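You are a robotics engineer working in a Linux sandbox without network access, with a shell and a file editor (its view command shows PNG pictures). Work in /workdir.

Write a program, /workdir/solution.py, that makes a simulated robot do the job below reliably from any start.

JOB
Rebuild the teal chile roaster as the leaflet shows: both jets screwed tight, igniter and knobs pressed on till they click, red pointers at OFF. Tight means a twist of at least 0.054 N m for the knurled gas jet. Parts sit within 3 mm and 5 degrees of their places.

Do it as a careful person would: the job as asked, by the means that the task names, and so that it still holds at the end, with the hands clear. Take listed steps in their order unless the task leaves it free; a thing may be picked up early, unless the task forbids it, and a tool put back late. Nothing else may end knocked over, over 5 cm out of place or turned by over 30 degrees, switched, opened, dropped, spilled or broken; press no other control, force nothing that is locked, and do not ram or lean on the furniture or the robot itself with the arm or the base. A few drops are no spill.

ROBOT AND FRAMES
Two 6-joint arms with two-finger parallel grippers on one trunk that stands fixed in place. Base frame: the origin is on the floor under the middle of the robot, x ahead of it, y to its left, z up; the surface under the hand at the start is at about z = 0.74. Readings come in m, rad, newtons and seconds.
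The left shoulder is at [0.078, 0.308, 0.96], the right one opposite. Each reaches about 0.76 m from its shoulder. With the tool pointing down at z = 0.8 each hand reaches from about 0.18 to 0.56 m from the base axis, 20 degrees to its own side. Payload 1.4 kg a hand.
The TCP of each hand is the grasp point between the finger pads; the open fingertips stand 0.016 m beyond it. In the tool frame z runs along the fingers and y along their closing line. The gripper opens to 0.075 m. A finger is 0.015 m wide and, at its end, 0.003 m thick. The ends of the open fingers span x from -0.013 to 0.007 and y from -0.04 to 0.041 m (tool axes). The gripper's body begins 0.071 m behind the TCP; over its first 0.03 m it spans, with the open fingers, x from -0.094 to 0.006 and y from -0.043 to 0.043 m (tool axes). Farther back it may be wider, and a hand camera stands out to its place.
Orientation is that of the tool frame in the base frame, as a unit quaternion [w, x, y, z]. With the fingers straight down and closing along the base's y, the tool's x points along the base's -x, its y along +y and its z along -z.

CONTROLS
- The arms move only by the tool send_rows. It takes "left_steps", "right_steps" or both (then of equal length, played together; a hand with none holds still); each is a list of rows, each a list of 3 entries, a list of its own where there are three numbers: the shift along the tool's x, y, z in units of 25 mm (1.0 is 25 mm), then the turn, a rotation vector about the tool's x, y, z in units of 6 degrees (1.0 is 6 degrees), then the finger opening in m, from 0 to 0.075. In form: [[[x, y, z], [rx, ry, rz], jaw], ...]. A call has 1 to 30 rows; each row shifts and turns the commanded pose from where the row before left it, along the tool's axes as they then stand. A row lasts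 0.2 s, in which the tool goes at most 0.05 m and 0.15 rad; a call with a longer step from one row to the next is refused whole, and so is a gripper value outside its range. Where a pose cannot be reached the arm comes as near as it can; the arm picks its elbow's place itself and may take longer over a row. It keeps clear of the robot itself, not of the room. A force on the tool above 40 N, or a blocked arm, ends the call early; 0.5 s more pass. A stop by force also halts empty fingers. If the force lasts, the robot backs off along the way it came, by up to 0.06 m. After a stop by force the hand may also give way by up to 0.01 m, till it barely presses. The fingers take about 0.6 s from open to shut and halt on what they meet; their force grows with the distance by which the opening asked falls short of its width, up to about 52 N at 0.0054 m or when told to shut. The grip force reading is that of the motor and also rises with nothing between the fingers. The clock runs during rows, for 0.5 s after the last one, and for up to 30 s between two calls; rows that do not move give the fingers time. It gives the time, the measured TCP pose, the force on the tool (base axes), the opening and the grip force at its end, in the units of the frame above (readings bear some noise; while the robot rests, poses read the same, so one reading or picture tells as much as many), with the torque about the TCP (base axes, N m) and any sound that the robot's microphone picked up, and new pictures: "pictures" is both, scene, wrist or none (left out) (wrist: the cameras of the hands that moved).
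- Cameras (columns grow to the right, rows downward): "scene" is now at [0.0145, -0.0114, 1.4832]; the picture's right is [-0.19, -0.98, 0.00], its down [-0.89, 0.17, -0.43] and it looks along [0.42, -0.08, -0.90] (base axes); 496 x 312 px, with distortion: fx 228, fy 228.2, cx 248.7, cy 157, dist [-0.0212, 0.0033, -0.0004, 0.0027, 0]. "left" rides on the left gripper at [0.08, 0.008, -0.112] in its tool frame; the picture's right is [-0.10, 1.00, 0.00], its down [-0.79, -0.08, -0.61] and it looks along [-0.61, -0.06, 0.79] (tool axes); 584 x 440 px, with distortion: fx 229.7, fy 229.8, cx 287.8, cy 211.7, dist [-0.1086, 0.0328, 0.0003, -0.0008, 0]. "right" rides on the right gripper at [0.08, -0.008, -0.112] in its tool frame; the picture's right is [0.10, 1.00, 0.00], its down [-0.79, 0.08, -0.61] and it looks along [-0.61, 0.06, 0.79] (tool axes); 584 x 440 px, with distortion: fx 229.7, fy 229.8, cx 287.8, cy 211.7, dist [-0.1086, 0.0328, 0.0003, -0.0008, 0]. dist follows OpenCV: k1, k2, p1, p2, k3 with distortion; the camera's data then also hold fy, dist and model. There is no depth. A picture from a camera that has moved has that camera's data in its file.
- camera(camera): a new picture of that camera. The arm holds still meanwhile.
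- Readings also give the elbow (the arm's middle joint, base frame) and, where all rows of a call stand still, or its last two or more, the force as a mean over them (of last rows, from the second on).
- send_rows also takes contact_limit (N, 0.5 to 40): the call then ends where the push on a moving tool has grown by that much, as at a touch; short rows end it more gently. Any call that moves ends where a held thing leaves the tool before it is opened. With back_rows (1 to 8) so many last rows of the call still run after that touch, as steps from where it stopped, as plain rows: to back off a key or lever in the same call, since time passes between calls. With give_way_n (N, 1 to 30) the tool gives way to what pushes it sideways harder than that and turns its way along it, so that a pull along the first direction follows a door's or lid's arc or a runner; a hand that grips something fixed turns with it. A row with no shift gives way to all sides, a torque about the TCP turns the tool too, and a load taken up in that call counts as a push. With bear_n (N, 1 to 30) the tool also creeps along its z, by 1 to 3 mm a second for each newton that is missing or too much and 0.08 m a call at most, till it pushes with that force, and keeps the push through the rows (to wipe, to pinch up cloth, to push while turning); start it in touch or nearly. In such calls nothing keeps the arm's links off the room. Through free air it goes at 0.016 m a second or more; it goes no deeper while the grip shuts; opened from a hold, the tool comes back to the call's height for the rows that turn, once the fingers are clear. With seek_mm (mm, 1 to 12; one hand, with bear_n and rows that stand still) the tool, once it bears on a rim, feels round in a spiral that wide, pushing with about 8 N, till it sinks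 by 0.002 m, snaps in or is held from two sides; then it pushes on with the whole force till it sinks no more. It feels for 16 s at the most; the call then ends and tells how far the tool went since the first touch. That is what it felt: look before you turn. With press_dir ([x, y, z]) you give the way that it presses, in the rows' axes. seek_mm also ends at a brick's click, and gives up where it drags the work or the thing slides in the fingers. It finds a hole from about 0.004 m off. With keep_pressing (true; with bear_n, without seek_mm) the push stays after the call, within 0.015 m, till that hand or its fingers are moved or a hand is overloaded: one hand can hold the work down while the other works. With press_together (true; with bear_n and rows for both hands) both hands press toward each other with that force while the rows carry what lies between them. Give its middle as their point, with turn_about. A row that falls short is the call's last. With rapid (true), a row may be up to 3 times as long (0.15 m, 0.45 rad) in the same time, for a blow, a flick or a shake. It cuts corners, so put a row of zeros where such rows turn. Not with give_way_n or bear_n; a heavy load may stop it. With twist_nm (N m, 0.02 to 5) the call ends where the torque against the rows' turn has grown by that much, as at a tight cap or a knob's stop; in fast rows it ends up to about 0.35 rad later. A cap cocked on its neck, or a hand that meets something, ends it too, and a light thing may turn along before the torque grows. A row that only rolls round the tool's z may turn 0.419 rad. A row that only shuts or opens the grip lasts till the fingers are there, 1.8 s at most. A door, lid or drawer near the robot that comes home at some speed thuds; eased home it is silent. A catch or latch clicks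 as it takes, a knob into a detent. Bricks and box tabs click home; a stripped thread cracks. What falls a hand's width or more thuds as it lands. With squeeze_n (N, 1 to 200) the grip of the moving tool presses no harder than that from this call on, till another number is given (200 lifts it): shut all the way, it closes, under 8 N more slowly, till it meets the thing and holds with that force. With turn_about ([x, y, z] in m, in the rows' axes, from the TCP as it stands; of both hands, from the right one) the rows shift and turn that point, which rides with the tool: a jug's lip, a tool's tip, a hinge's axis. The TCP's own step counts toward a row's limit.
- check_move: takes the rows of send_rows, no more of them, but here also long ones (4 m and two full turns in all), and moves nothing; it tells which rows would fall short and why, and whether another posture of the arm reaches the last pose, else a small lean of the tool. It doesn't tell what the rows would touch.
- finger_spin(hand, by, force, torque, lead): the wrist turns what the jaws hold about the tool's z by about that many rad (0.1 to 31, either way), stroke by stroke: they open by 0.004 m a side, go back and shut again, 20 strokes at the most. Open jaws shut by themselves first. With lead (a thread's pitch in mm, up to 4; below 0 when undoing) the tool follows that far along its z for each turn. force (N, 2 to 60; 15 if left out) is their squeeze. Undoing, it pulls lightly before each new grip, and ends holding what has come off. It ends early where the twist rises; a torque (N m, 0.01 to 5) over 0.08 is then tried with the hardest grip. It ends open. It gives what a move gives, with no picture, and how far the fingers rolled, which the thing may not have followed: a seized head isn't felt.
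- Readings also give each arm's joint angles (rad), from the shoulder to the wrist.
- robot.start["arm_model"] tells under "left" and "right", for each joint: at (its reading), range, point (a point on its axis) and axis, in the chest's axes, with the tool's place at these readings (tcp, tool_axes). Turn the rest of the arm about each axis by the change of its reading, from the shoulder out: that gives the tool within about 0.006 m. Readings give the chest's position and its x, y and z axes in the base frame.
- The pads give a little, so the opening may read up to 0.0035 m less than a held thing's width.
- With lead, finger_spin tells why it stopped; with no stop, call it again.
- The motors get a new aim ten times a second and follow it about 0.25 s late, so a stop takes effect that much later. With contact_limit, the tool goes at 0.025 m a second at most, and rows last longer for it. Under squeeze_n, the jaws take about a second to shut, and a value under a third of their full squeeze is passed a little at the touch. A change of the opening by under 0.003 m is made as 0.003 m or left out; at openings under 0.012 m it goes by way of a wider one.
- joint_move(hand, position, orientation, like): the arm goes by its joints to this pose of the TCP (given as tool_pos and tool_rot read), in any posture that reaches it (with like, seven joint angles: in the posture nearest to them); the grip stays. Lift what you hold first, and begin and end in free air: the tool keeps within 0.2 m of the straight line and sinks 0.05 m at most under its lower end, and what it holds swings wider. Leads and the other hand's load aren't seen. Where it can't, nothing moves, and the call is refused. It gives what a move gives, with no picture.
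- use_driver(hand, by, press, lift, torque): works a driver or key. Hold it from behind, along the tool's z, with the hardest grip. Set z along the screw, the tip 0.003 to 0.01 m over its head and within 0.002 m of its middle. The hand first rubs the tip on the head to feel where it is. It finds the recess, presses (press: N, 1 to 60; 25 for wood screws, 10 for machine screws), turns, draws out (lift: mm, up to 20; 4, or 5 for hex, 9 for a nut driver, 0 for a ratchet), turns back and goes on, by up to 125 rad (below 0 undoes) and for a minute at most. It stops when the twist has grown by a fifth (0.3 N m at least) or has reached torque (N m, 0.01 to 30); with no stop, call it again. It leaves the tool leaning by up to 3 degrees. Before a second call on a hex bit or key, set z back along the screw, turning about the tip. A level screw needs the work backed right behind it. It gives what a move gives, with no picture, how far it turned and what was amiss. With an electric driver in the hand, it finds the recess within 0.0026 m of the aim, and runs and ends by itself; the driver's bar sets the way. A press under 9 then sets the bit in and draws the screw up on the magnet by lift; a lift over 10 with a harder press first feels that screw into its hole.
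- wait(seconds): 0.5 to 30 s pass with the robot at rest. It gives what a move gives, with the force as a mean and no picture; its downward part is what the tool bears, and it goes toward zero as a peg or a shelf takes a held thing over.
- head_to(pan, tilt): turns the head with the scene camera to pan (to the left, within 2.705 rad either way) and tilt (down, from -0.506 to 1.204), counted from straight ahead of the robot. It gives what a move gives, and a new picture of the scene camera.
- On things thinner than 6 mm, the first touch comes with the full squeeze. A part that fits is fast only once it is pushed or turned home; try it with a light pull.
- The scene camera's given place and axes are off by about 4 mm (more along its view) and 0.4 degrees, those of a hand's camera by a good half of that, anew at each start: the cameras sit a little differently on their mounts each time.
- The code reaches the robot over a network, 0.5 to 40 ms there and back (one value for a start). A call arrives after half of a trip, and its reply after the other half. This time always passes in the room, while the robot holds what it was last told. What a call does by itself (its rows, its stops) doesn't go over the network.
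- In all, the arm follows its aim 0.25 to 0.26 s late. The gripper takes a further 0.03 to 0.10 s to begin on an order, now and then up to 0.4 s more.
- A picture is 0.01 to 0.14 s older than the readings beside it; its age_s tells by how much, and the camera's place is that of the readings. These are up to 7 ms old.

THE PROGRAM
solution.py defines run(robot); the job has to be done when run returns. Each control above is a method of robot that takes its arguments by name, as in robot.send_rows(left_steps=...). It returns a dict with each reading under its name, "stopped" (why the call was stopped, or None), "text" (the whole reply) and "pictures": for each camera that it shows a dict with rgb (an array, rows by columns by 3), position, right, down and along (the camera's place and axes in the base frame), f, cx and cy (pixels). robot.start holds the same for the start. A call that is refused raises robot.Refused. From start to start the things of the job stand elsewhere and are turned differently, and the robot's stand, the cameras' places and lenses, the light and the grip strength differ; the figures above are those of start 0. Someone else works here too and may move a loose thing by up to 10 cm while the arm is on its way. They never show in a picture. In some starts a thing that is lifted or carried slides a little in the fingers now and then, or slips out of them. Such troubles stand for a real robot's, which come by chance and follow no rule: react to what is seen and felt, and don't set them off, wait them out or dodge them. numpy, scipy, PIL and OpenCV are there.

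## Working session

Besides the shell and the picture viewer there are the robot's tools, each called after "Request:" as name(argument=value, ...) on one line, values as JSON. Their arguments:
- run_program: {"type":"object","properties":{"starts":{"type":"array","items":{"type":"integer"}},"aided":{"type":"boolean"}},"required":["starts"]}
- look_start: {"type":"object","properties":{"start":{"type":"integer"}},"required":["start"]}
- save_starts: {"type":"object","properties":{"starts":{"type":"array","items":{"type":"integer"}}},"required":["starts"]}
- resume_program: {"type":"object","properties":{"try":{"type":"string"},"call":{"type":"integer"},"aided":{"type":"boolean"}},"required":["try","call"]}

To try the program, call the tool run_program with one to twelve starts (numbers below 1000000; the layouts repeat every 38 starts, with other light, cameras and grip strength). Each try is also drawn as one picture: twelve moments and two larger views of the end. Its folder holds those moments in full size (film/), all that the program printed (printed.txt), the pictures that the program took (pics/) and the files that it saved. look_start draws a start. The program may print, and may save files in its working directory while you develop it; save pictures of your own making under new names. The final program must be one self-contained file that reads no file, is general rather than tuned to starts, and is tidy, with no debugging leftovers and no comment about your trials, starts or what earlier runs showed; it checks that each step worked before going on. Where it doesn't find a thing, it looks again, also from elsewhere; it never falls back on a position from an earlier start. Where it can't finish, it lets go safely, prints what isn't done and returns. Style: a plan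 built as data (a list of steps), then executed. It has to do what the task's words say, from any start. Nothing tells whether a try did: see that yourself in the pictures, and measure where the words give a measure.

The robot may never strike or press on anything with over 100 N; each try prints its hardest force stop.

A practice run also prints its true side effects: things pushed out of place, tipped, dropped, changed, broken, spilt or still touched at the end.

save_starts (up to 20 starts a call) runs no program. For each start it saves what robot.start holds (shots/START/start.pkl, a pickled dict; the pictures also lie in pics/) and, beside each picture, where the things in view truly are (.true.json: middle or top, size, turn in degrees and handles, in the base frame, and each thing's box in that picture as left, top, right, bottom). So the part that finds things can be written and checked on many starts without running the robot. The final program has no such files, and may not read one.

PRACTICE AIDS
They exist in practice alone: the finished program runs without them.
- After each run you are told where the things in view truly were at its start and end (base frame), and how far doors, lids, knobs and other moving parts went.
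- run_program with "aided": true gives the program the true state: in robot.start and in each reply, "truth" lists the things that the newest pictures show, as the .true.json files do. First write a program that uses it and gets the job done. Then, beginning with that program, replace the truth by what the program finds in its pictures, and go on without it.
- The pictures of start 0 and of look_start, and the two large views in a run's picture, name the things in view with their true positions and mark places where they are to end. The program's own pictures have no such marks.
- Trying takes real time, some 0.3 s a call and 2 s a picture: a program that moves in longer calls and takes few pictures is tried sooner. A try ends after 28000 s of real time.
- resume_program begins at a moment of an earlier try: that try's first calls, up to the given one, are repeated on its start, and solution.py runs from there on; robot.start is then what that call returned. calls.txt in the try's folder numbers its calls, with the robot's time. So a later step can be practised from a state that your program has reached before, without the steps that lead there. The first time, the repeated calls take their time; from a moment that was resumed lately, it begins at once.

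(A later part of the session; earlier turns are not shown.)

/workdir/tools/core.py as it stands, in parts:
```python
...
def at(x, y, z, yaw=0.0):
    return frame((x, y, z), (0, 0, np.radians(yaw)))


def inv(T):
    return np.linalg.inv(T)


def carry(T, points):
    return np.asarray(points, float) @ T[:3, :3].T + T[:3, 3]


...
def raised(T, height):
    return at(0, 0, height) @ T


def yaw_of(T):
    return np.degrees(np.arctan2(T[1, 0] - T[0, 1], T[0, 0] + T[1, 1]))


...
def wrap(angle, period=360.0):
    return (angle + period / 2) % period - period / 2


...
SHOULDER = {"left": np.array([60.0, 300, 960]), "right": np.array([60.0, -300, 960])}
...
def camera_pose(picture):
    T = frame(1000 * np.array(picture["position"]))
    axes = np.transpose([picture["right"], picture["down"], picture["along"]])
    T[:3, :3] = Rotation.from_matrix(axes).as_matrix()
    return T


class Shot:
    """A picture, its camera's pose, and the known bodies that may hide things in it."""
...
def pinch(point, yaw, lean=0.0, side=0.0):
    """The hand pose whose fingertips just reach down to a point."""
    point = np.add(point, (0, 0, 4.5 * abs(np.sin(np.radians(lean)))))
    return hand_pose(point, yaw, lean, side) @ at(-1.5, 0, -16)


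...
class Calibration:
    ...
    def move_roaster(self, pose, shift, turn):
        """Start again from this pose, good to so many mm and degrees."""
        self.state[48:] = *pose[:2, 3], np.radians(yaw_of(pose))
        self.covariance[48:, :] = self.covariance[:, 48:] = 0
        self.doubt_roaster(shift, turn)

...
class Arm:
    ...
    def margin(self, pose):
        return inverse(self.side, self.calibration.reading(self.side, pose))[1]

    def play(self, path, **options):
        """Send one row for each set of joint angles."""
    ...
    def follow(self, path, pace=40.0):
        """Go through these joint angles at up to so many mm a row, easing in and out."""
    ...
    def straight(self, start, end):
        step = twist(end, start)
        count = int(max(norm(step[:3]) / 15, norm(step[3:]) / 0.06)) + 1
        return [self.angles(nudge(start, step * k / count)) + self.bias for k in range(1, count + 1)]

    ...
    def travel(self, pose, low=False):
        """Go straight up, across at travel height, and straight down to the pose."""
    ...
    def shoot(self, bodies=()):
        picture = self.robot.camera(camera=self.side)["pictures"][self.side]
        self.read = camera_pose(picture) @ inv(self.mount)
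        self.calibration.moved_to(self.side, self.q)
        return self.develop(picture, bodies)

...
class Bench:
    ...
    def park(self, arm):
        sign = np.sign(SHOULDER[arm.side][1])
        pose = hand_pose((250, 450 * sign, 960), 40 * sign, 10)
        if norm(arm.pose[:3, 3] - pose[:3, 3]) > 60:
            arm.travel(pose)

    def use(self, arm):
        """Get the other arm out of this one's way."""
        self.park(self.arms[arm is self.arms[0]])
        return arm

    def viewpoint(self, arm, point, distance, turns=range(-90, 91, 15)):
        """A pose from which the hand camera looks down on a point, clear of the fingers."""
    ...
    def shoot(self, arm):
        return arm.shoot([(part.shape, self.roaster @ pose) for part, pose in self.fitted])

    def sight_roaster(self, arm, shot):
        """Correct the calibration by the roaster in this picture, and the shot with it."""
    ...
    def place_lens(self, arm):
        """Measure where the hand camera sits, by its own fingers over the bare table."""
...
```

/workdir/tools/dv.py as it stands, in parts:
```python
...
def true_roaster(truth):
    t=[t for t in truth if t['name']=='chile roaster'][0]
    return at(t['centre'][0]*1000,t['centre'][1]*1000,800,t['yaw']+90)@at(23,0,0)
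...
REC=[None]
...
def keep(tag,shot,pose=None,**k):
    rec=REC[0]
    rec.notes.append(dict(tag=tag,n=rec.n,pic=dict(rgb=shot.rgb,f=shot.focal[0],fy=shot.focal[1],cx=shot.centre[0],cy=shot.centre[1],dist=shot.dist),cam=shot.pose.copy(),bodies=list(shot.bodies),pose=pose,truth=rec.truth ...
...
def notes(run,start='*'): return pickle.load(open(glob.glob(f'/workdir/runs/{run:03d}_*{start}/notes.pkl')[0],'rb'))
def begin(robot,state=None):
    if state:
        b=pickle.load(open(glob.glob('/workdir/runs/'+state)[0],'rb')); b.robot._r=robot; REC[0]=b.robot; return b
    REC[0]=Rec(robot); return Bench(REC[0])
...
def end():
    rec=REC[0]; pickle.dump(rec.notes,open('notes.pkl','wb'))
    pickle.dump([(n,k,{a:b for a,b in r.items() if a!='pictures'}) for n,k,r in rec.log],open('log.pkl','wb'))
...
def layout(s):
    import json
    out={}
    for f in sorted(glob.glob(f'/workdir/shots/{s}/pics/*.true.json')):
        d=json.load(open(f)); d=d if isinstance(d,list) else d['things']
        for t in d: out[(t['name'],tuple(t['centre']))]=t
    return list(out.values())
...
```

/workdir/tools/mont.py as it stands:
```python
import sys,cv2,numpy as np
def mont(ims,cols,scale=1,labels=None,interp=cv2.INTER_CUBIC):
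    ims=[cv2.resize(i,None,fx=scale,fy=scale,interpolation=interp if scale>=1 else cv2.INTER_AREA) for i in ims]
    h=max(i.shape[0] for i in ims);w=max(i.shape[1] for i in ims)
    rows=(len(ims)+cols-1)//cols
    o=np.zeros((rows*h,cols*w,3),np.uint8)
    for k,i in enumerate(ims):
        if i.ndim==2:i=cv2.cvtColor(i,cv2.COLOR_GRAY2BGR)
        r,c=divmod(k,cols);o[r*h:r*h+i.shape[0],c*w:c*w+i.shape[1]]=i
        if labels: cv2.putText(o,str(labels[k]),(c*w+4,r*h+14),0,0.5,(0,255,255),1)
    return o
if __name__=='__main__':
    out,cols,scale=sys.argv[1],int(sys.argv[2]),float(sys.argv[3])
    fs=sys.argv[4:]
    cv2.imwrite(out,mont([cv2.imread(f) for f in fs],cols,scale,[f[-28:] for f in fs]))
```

View /workdir/v/a.png

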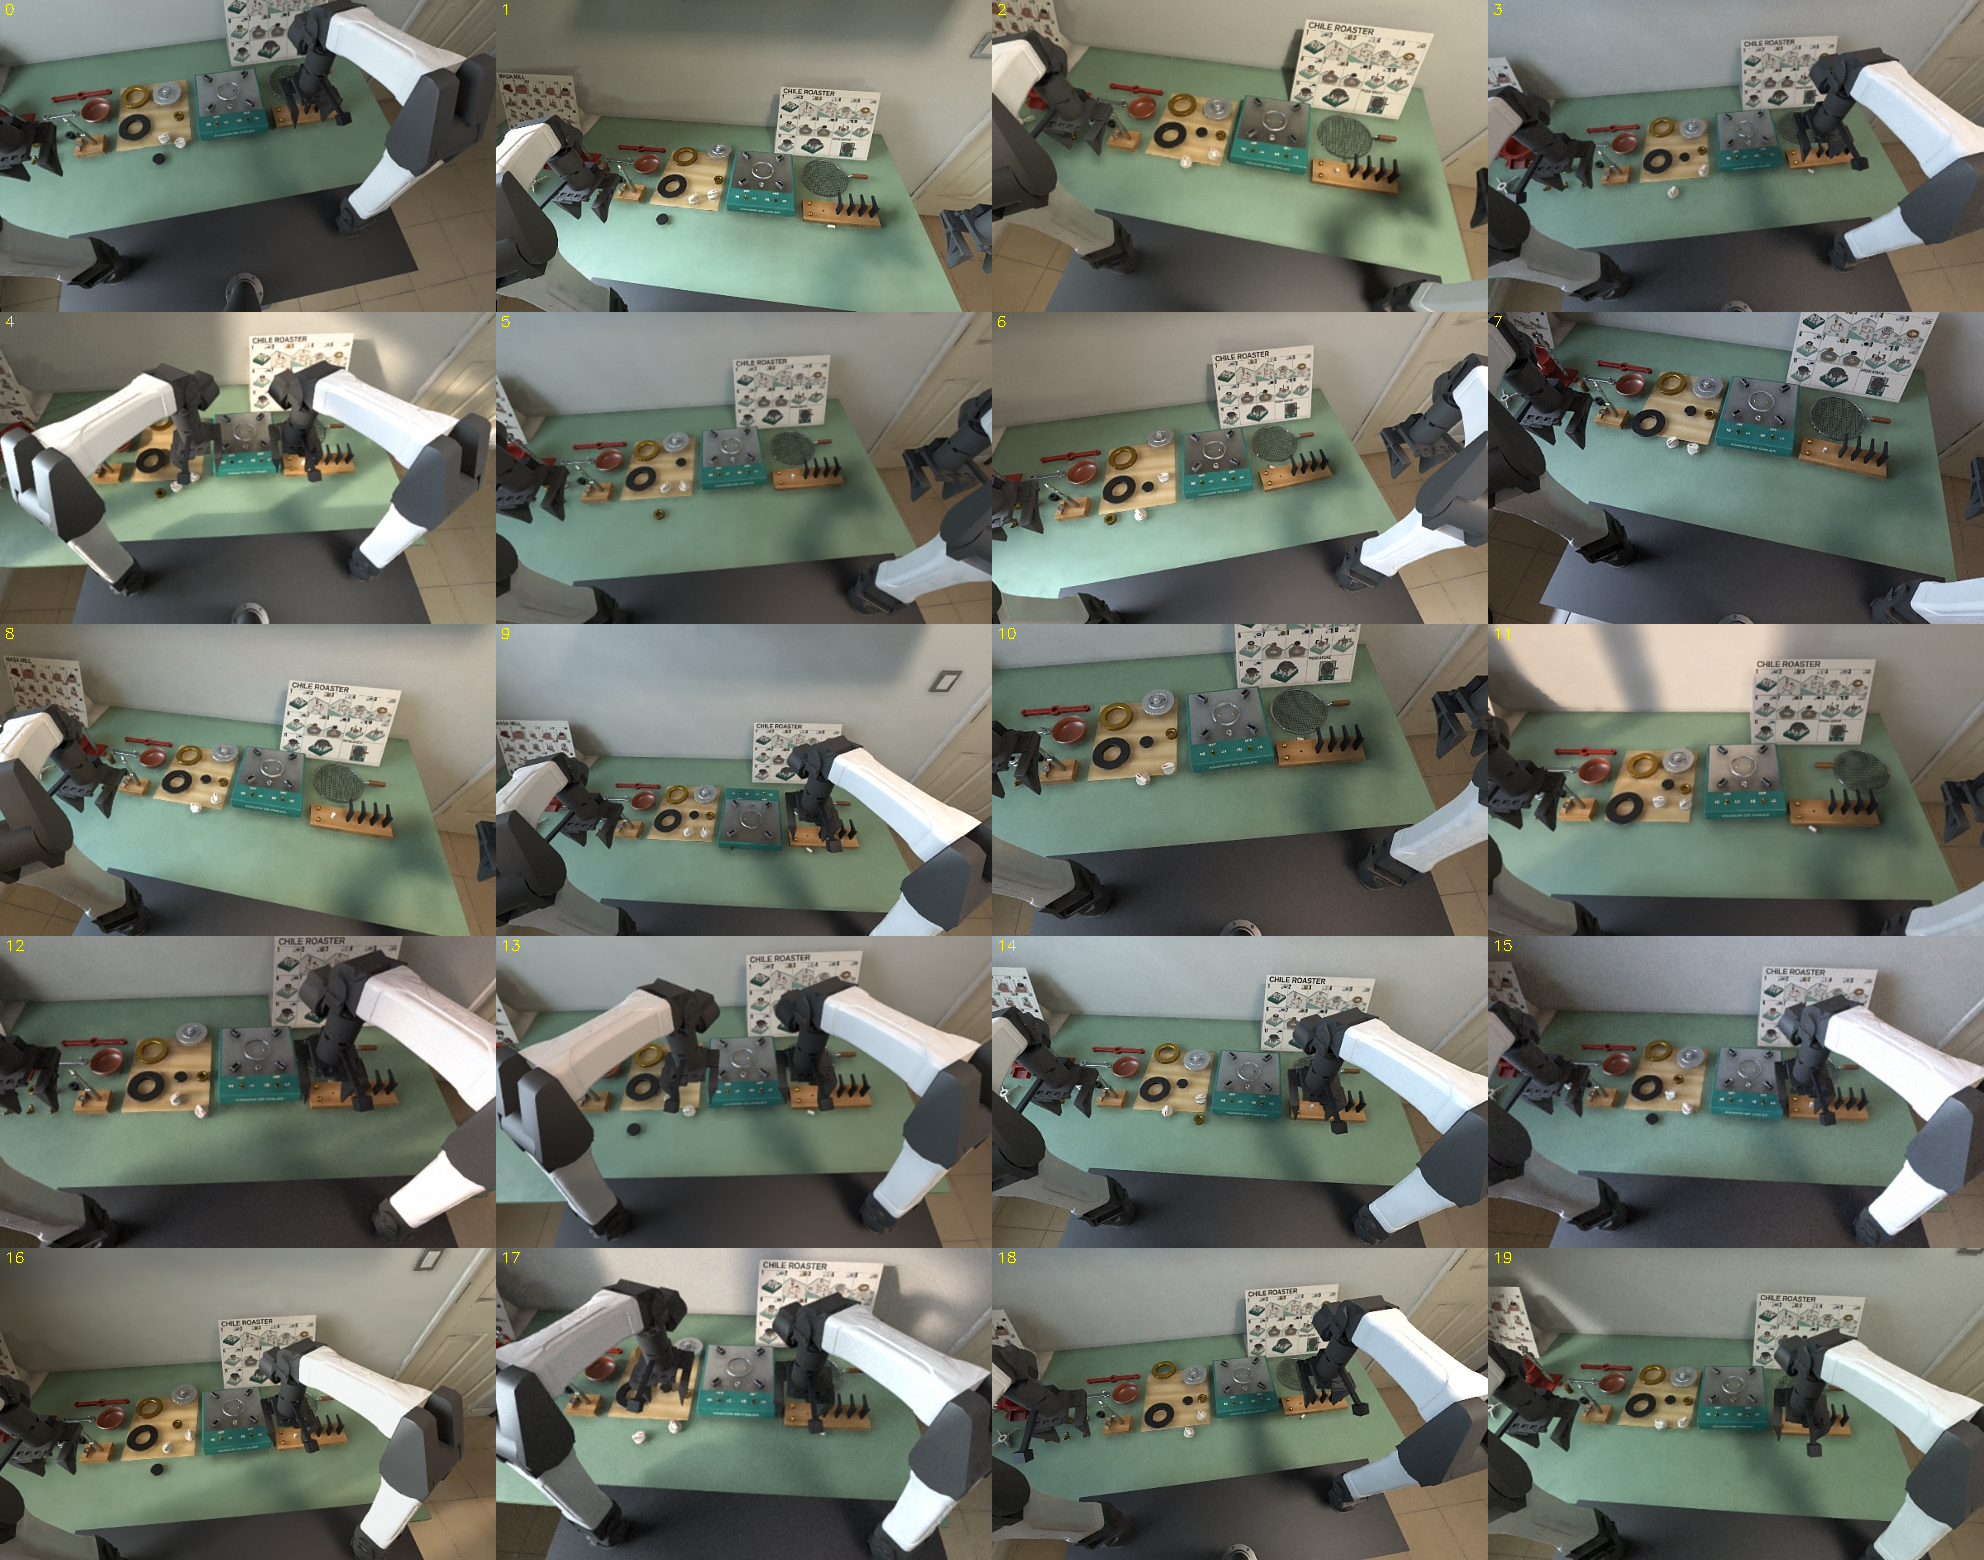

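```bash
cd /workdir; python - <<'E'
import sys; sys.path.insert(0,'tools')
from dv import *
for s in range(38):
    Ls=layout(s); g=lambda n:[t for t in Ls if t['name']==n]
    ro=g('chile roaster')[0]; C=at(*(1000*np.array(ro['centre'][:2])),0,wrap(ro['yaw']+90,180))
    rel=lambda t:'(%4.0f %4.0f %3.0f y%4.0f t%2d)'%(*carry(inv(C),1000*np.array(t['centre'])),wrap(t['yaw']+90-yaw_of(C)),t['tilt'])
    sup=sorted(g('pan support'),key=lambda t:-t['centre'][1])
    print('%2d R(%3.0f %4.0f %4.0f)'%(s,*C[:2,3],ro['yaw']+90),'sup',len(sup),rel(sup[0]) if sup else '','ign',*map(rel,g('spark igniter')),'scr',*map(rel,g('roasting screen')),'jets',*map(rel,g('knurled gas jet')),'sp',*map(rel,g('mill spindle')),'st',*[rel(t)+str(t['size']) for t in g('parts stand')])
E
```

```text
 0 R(590  -53   -1) sup 4 ( -71 -283 784 y -89 t 0) ign ( -91 -234 769 y   1 t 0) scr (  85 -308 758 y   3 t 0) jets (-115 -184 770 y   1 t 0) ( -69 -183 770 y   1 t 0) sp st
 1 R(610    1    0) sup 4 ( -96 -286 784 y -90 t 0) ign (-167 -265 746 y 179 t90) scr (  62 -301 758 y   0 t 0) jets (-138 -186 770 y   0 t 0) ( -92 -186 770 y   0 t 0) sp st
 2 R(573    0    0) sup 4 (-103 -274 784 y -89 t 0) ign (-123 -225 769 y   1 t 0) scr (  49 -300 758 y   0 t 0) jets (-146 -175 770 y   1 t 0) (-100 -174 770 y   1 t 0) sp st
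 3 R(566 -110    0) sup 4 ( -98 -281 784 y -89 t 0) ign (-174 -235 746 y -36 t90) scr (  56 -290 758 y   0 t 0) jets (-142 -181 770 y   1 t 0) ( -96 -181 770 y   1 t 0) sp st
 4 R(560  -14    1) sup 4 (-101 -269 784 y -91 t 0) ign (-119 -219 769 y  -1 t 0) scr (  59 -293 758 y  -2 t 0) jets (-141 -169 770 y  -1 t 0) ( -95 -169 770 y  -1 t 0) sp st
 5 R(624   -4    1) sup 4 (-115 -279 784 y -91 t 0) ign (-133 -229 769 y  -1 t 0) scr (  39 -307 758 y  -1 t 0) jets (-155 -178 770 y  -1 t 0) (-109 -179 770 y  -1 t 0) sp st
 6 R(558   -6   -2) sup 4 ( -82 -286 784 y -84 t 0) ign scr (  74 -292 758 y   2 t 0) jets (-133 -191 770 y   6 t 0) ( -89 -186 770 y   6 t 0) sp (-131  500 838 y   2 t 0) st
 7 R(611   60    1) sup 4 ( -94 -280 784 y -94 t 0) ign (-110 -229 769 y  -4 t 0) scr (  56 -311 758 y  -1 t 0) jets (-130 -178 770 y  -4 t 0) ( -84 -182 770 y  -4 t 0) sp st
 8 R(623   50    0) sup 4 (-109 -285 784 y -90 t 0) ign (-128 -235 769 y   0 t 0) scr (  49 -300 758 y   0 t 0) jets (-151 -185 770 y   0 t 0) (-105 -185 770 y   0 t 0) sp st
 9 R(512   -2  179) sup 4 ( -43 -284 784 y -89 t 0) ign (-119 -239 746 y-132 t90) scr ( 114 -318 758 y  -3 t 0) jets ( -87 -185 770 y   1 t 0) ( -41 -184 770 y   1 t 0) sp st
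10 R(557  -11    3) sup 4 (-107 -269 784 y -93 t 0) ign ( -69 -233 746 y 162 t90) scr (  50 -292 758 y  -3 t 0) jets (-144 -167 770 y  -3 t 0) ( -98 -169 770 y  -3 t 0) sp st
11 R(568  -13    2) sup 4 (-113 -268 784 y -92 t 0) ign (-186 -210 746 y-133 t90) scr (  44 -390 758 y 177 t 0) jets (-152 -167 770 y  -2 t 0) (-106 -168 770 y  -2 t 0) sp st
12 R(573  -50    0) sup 4 (-109 -285 784 y -90 t 0) ign ( -76 -243 746 y 165 t90) scr (  50 -284 758 y   0 t 0) jets (-151 -185 770 y   0 t 0) (-105 -185 770 y   0 t 0) sp st
13 R(563   -4    2) sup 4 (-107 -284 784 y -92 t 0) ign (-179 -217 746 y -27 t90) scr (  49 -298 758 y  -2 t 0) jets (-146 -183 770 y  -2 t 0) (-101 -185 770 y  -2 t 0) sp st
14 R(547    0   -1) sup 4 ( -78 -286 784 y -89 t 0) ign ( -98 -237 769 y   1 t 0) scr (  81 -315 758 y   2 t 0) jets (-122 -187 770 y   1 t 0) ( -76 -186 770 y   1 t 0) sp st
15 R(545  -15   -2) sup 4 ( -72 -273 784 y -88 t 0) ign ( -92 -223 769 y   2 t 0) scr (  86 -288 758 y   4 t 0) jets (-117 -174 770 y   2 t 0) ( -71 -173 770 y   2 t 0) sp st
16 R(555    3    2) sup 4 ( -99 -275 784 y -90 t 0) ign (-117 -225 769 y   0 t 0) scr (  56 -305 758 y  -2 t 0) jets (-140 -174 770 y   0 t 0) ( -94 -175 770 y   0 t 0) sp st
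17 R(573   50    0) sup 4 (-109 -285 784 y -90 t 0) ign (-183 -272 746 y -23 t90) scr (  51 -315 758 y   4 t 0) jets (-151 -185 770 y   0 t 0) (-105 -185 770 y   0 t 0) sp st
18 R(573 -100    0) sup 4 (-109 -274 784 y -90 t 0) ign (-184 -218 746 y -51 t90) scr (  49 -300 758 y   0 t 0) jets (-151 -174 770 y   0 t 0) (-105 -174 770 y   0 t 0) sp st
19 R(610   56    3) sup 4 (-104 -276 784 y -92 t 0) ign (-121 -225 769 y  -2 t 0) scr (  46 -309 758 y  -3 t 0) jets (-142 -175 770 y  -2 t 0) ( -96 -176 770 y  -2 t 0) sp st
20 R(623   60    0) sup 4 (-109 -295 784 y -90 t 0) ign (-183 -234 746 y  -9 t90) scr (  49 -310 758 y   0 t 0) jets (-151 -195 770 y   0 t 0) (-105 -195 770 y   0 t 0) sp st
21 R(566  -68    0) sup 4 (-102 -267 784 y -90 t 0) ign scr (  50 -287 758 y   0 t 0) jets (-144 -167 770 y   0 t 0) sp (-121  516 838 y   0 t 0) st
22 R(589  -53    2) sup 4 ( -85 -279 784 y -92 t 0) ign (-102 -229 769 y  -2 t 0) scr (  73 -300 758 y  -2 t 0) jets (-123 -178 770 y  -2 t 0) ( -77 -179 770 y  -2 t 0) sp st
23 R(610 -107  178) sup 3 ( -81 -334 784 y -85 t 0) ign (-166 -270 746 y-125 t90) scr (  72 -291 758 y   2 t 0) jets (-134 -197 770 y   5 t 0) ( -88 -193 770 y   5 t 0) sp (-133  501 838 y   2 t 0) st
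24 R(554 -101    3) sup 4 (-100 -274 784 y -95 t 0) ign (-165 -198 746 y -23 t90) scr (  53 -300 758 y  -4 t 0) jets (-134 -171 770 y  -5 t 0) ( -88 -175 770 y  -5 t 0) sp st
25 R(539   94    2) sup 4 ( -85 -276 784 y -92 t 0) ign (-157 -213 746 y  -4 t90) scr (  68 -297 758 y  -2 t 0) jets (-123 -175 770 y  -2 t 0) ( -77 -176 770 y  -2 t 0) sp st
26 R(623  103    2) sup 4 (-119 -284 784 y -92 t 0) ign (-191 -255 746 y -17 t90) scr (  35 -305 758 y  -1 t 0) jets (-157 -183 770 y  -2 t 0) (-111 -184 770 y  -2 t 0) sp st
27 R(541   47   -6) sup 4 ( -47 -289 784 y -84 t 0) ign ( -15 -215 746 y -37 t90) scr ( 112 -287 758 y   6 t 0) jets ( -99 -193 770 y   6 t 0) ( -54 -189 770 y   6 t 0) sp st ( -65 -300 751 y   6 t 0)[0.27, 0.085, 0.022]
28 R(543   -5   -2) sup 4 ( -69 -283 784 y -90 t 0) ign ( -88 -232 769 y   0 t 0) scr (  86 -298 758 y   1 t 0) jets (-111 -182 770 y   0 t 0) ( -65 -182 770 y   0 t 0) sp st
29 R(570   -2    1) sup 4 (-111 -281 784 y -91 t 0) ign ( -77 -226 746 y   1 t90) scr (  47 -299 758 y  -1 t 0) jets (-151 -180 770 y  -1 t 0) (-105 -181 770 y  -1 t 0) sp st
30 R(569   -1   -1) sup 4 (-100 -286 784 y -89 t 0) ign (-120 -236 769 y   1 t 0) scr (  59 -298 758 y   1 t 0) jets (-144 -187 770 y   1 t 0) ( -98 -186 770 y   1 t 0) sp st
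31 R(573    0    0) sup 4 (-104 -289 784 y -93 t 0) ign (-175 -252 746 y -14 t90) scr (  49 -300 758 y   0 t 0) jets (-141 -187 770 y  -3 t 0) ( -95 -189 770 y  -3 t 0) sp st
32 R(573   50    0) sup 4 (-109 -285 784 y -90 t 0) ign ( -76 -249 746 y  -6 t90) scr (  49 -300 758 y   0 t 0) jets (-151 -185 770 y   0 t 0) (-105 -185 770 y   0 t 0) sp st
33 R(515   13  181) sup 4 ( -54 -307 784 y -88 t 0) ign ( -19 -243 746 y-138 t90) scr ( 102 -315 758 y  -1 t 0) jets (-100 -209 770 y   2 t 0) ( -54 -207 770 y   2 t 0) sp st
34 R(594  -52    2) sup 4 ( -90 -280 784 y -92 t 0) ign scr (  68 -301 758 y  -2 t 0) jets (-128 -179 770 y  -2 t 0) ( -82 -180 770 y  -2 t 0) sp ( -81  503 838 y  -2 t 0) st
35 R(608  -57    0) sup 4 ( -94 -278 784 y -90 t 0) ign scr (  53 -306 758 y   0 t 0) jets (-136 -178 770 y   0 t 0) sp (-113  505 838 y   0 t 0) st
36 R(550    1    0) sup 4 ( -86 -286 784 y -90 t 0) ign scr (  72 -301 758 y   0 t 0) jets (-128 -186 770 y   0 t 0) ( -82 -186 770 y   0 t 0) sp (-105  497 838 y   0 t 0) st
37 R(573    0    0) sup 4 (-107 -281 784 y -90 t 0) ign (-126 -231 769 y   0 t 0) scr (  51 -288 758 y   0 t 0) jets (-149 -181 770 y   0 t 0) (-103 -181 770 y   0 t 0) sp st
```

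```bash
cd /workdir; python - <<'E'
import sys; sys.path.insert(0,'tools')
from dv import *
seen={}
for run in (14,22,23,24,26,29,31):
    try: N=notes(run)
    except Exception as e: continue
    for n in N:
        for t in n['truth']:
            if t['name'] not in seen: seen[t['name']]=t
for k,t in seen.items(): print(k,t['centre'],t['size'],t['yaw'],t['foot_top_z'])
E
```

```text
chile roaster [0.573, 0.0, 0.779] [0.25, 0.296, 0.077] -90.0 [0.74, 0.817]
burner body [0.647, 0.221, 0.767] [0.112, 0.112, 0.043] -90.0 [0.746, 0.789]
large flame ring [0.647, 0.367, 0.753] [0.112, 0.112, 0.014] -90.0 [0.746, 0.76]
large flame cover [0.498, 0.365, 0.752] [0.12, 0.12, 0.012] -90.0 [0.746, 0.758]
small flame ring [0.53, 0.183, 0.753] [0.038, 0.036, 0.014] -90.0 [0.746, 0.76]
small flame cover [0.53, 0.255, 0.753] [0.044, 0.044, 0.014] -90.0 [0.746, 0.76]
pan support [0.472, -0.394, 0.784] [0.062, 0.008, 0.077] -179.0 [0.746, 0.823]
roasting screen [0.622, -0.3, 0.758] [0.272, 0.2, 0.036] -90.0 [0.74, 0.776]
knurled gas jet [0.427, -0.175, 0.77] [0.015, 0.015, 0.016] -89.0 [0.762, 0.777]
gas knob [0.445, 0.187, 0.76] [0.04, 0.038, 0.028] -65.0 [0.746, 0.774]
mill spindle [0.445, 0.498, 0.838] [0.014, 0.014, 0.182] -90.0 [0.747, 0.929]
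crank washer [0.445, 0.548, 0.778] [0.024, 0.024, 0.003] -90.0 [0.777, 0.78]
spindle block [0.445, 0.52, 0.758] [0.1, 0.07, 0.037] -90.0 [0.74, 0.777]
parts stand [0.451, -0.285, 0.751] [0.27, 0.085, 0.022] -89.0 [0.74, 0.762]
burner board [0.56, 0.295, 0.743] [0.275, 0.3, 0.006] -90.0 [0.74, 0.746]
wing nut [0.425, 0.65, 0.749] [0.034, 0.014, 0.019] 10.0 [0.74, 0.759]
spark igniter [0.45, -0.225, 0.769] [0.012, 0.012, 0.032] -89.0 [0.753, 0.785]
clay dish [0.59, 0.505, 0.759] [0.11, 0.107, 0.039] -90.0 [0.74, 0.779]
bearing bridge [0.7, 0.59, 0.747] [0.24, 0.036, 0.014] -90.0 [0.74, 0.754]
leaflet [0.837, -0.26, 0.873] [0.42, 0.193, 0.265] -90.0 [0.74, 1.005]
```

```bash
cd /workdir; cat > solution.py <<'E'
import sys; sys.path.insert(0,'/workdir/tools')
from dv import *
import core
def run(robot):
    b=begin(robot); L,R=b.arms; rb=REC[0]
    try:
        core.TRAVEL_HEIGHT=945
        for arm in b.arms: b.park(arm)
        pic=rb.head_to(pan=0,tilt=0.95)['pictures']['scene']; keep('scene',Shot(pic,camera_pose(pic)))
        truth=list(rb.truth); TR=true_roaster(truth); lane=TR[1,3]
        b.calibration.move_roaster(TR,0.3,0.2)
        def look(arm,p,d,turns=(0,)):
            core.TRAVEL_HEIGHT=890; pose=b.viewpoint(arm,np.array(p,float),d,turns); core.TRAVEL_HEIGHT=945
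            b.use(arm).travel(pose); arm.play([arm.command]); return b.shoot(arm)
        def sight(arm,s):
            try: b.sight_roaster(arm,s)
            except Trouble: pass
        for arm in(L,R):
            b.place_lens(arm)
            for turns in((0,),(-60,60)): sight(arm,look(arm,carry(b.roaster,(-30,0,0)),220,turns))
            views=[(620,lane+290,746),(420,lane+270,746)] if arm is L else [(440,lane-260,750),(630,lane-330,750)]
            for p in views:
                s=look(arm,p,270); sight(arm,s); keep('survey',s,arm.pose,width=arm.width)
                truth+= [t for t in rb.truth if (t['name'],t['centre']) not in [(u['name'],u['centre']) for u in truth]]
            names=('burner body','large flame ring','large flame cover','small flame ring','small flame cover','gas knob') if arm is L else ('knurled gas jet','spark igniter','pan support')
            todo=[t for n in names for t in [t for t in truth if t['name']==n][:2]]
            for i,t in enumerate(todo):
                p=1000*np.array(t['centre']); p[2]=max(1000*t['foot_top_z'][1]+22,800 if arm is R else 0); head=np.degrees(np.arctan2(*(p-SHOULDER[arm.side])[1::-1]))
                if arm is R and t['name']!='pan support' and p[1]<lane-215: p[2]=830
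                for lean in range(0,60,4):
                    W=pinch(p,head,lean)
                    if arm.margin(W)>0.2: break
                arm.jaw=60 if arm is L else 30
                if i==0: arm.travel(W)
                else:
                    up=lambda T:raised(T,max(0,865-T[2,3]))
                    arm.follow(arm.straight(arm.pose,up(arm.pose))+arm.straight(up(arm.pose),up(W))+arm.straight(up(W),W))
                arm.play([arm.command]); s=b.shoot(arm); keep('close',s,arm.pose,width=arm.width,target=t)
            arm.jaw=75
        pickle.dump(truth,open('truth.pkl','wb'))
    finally: end()
E
```

```text
(no output)
```

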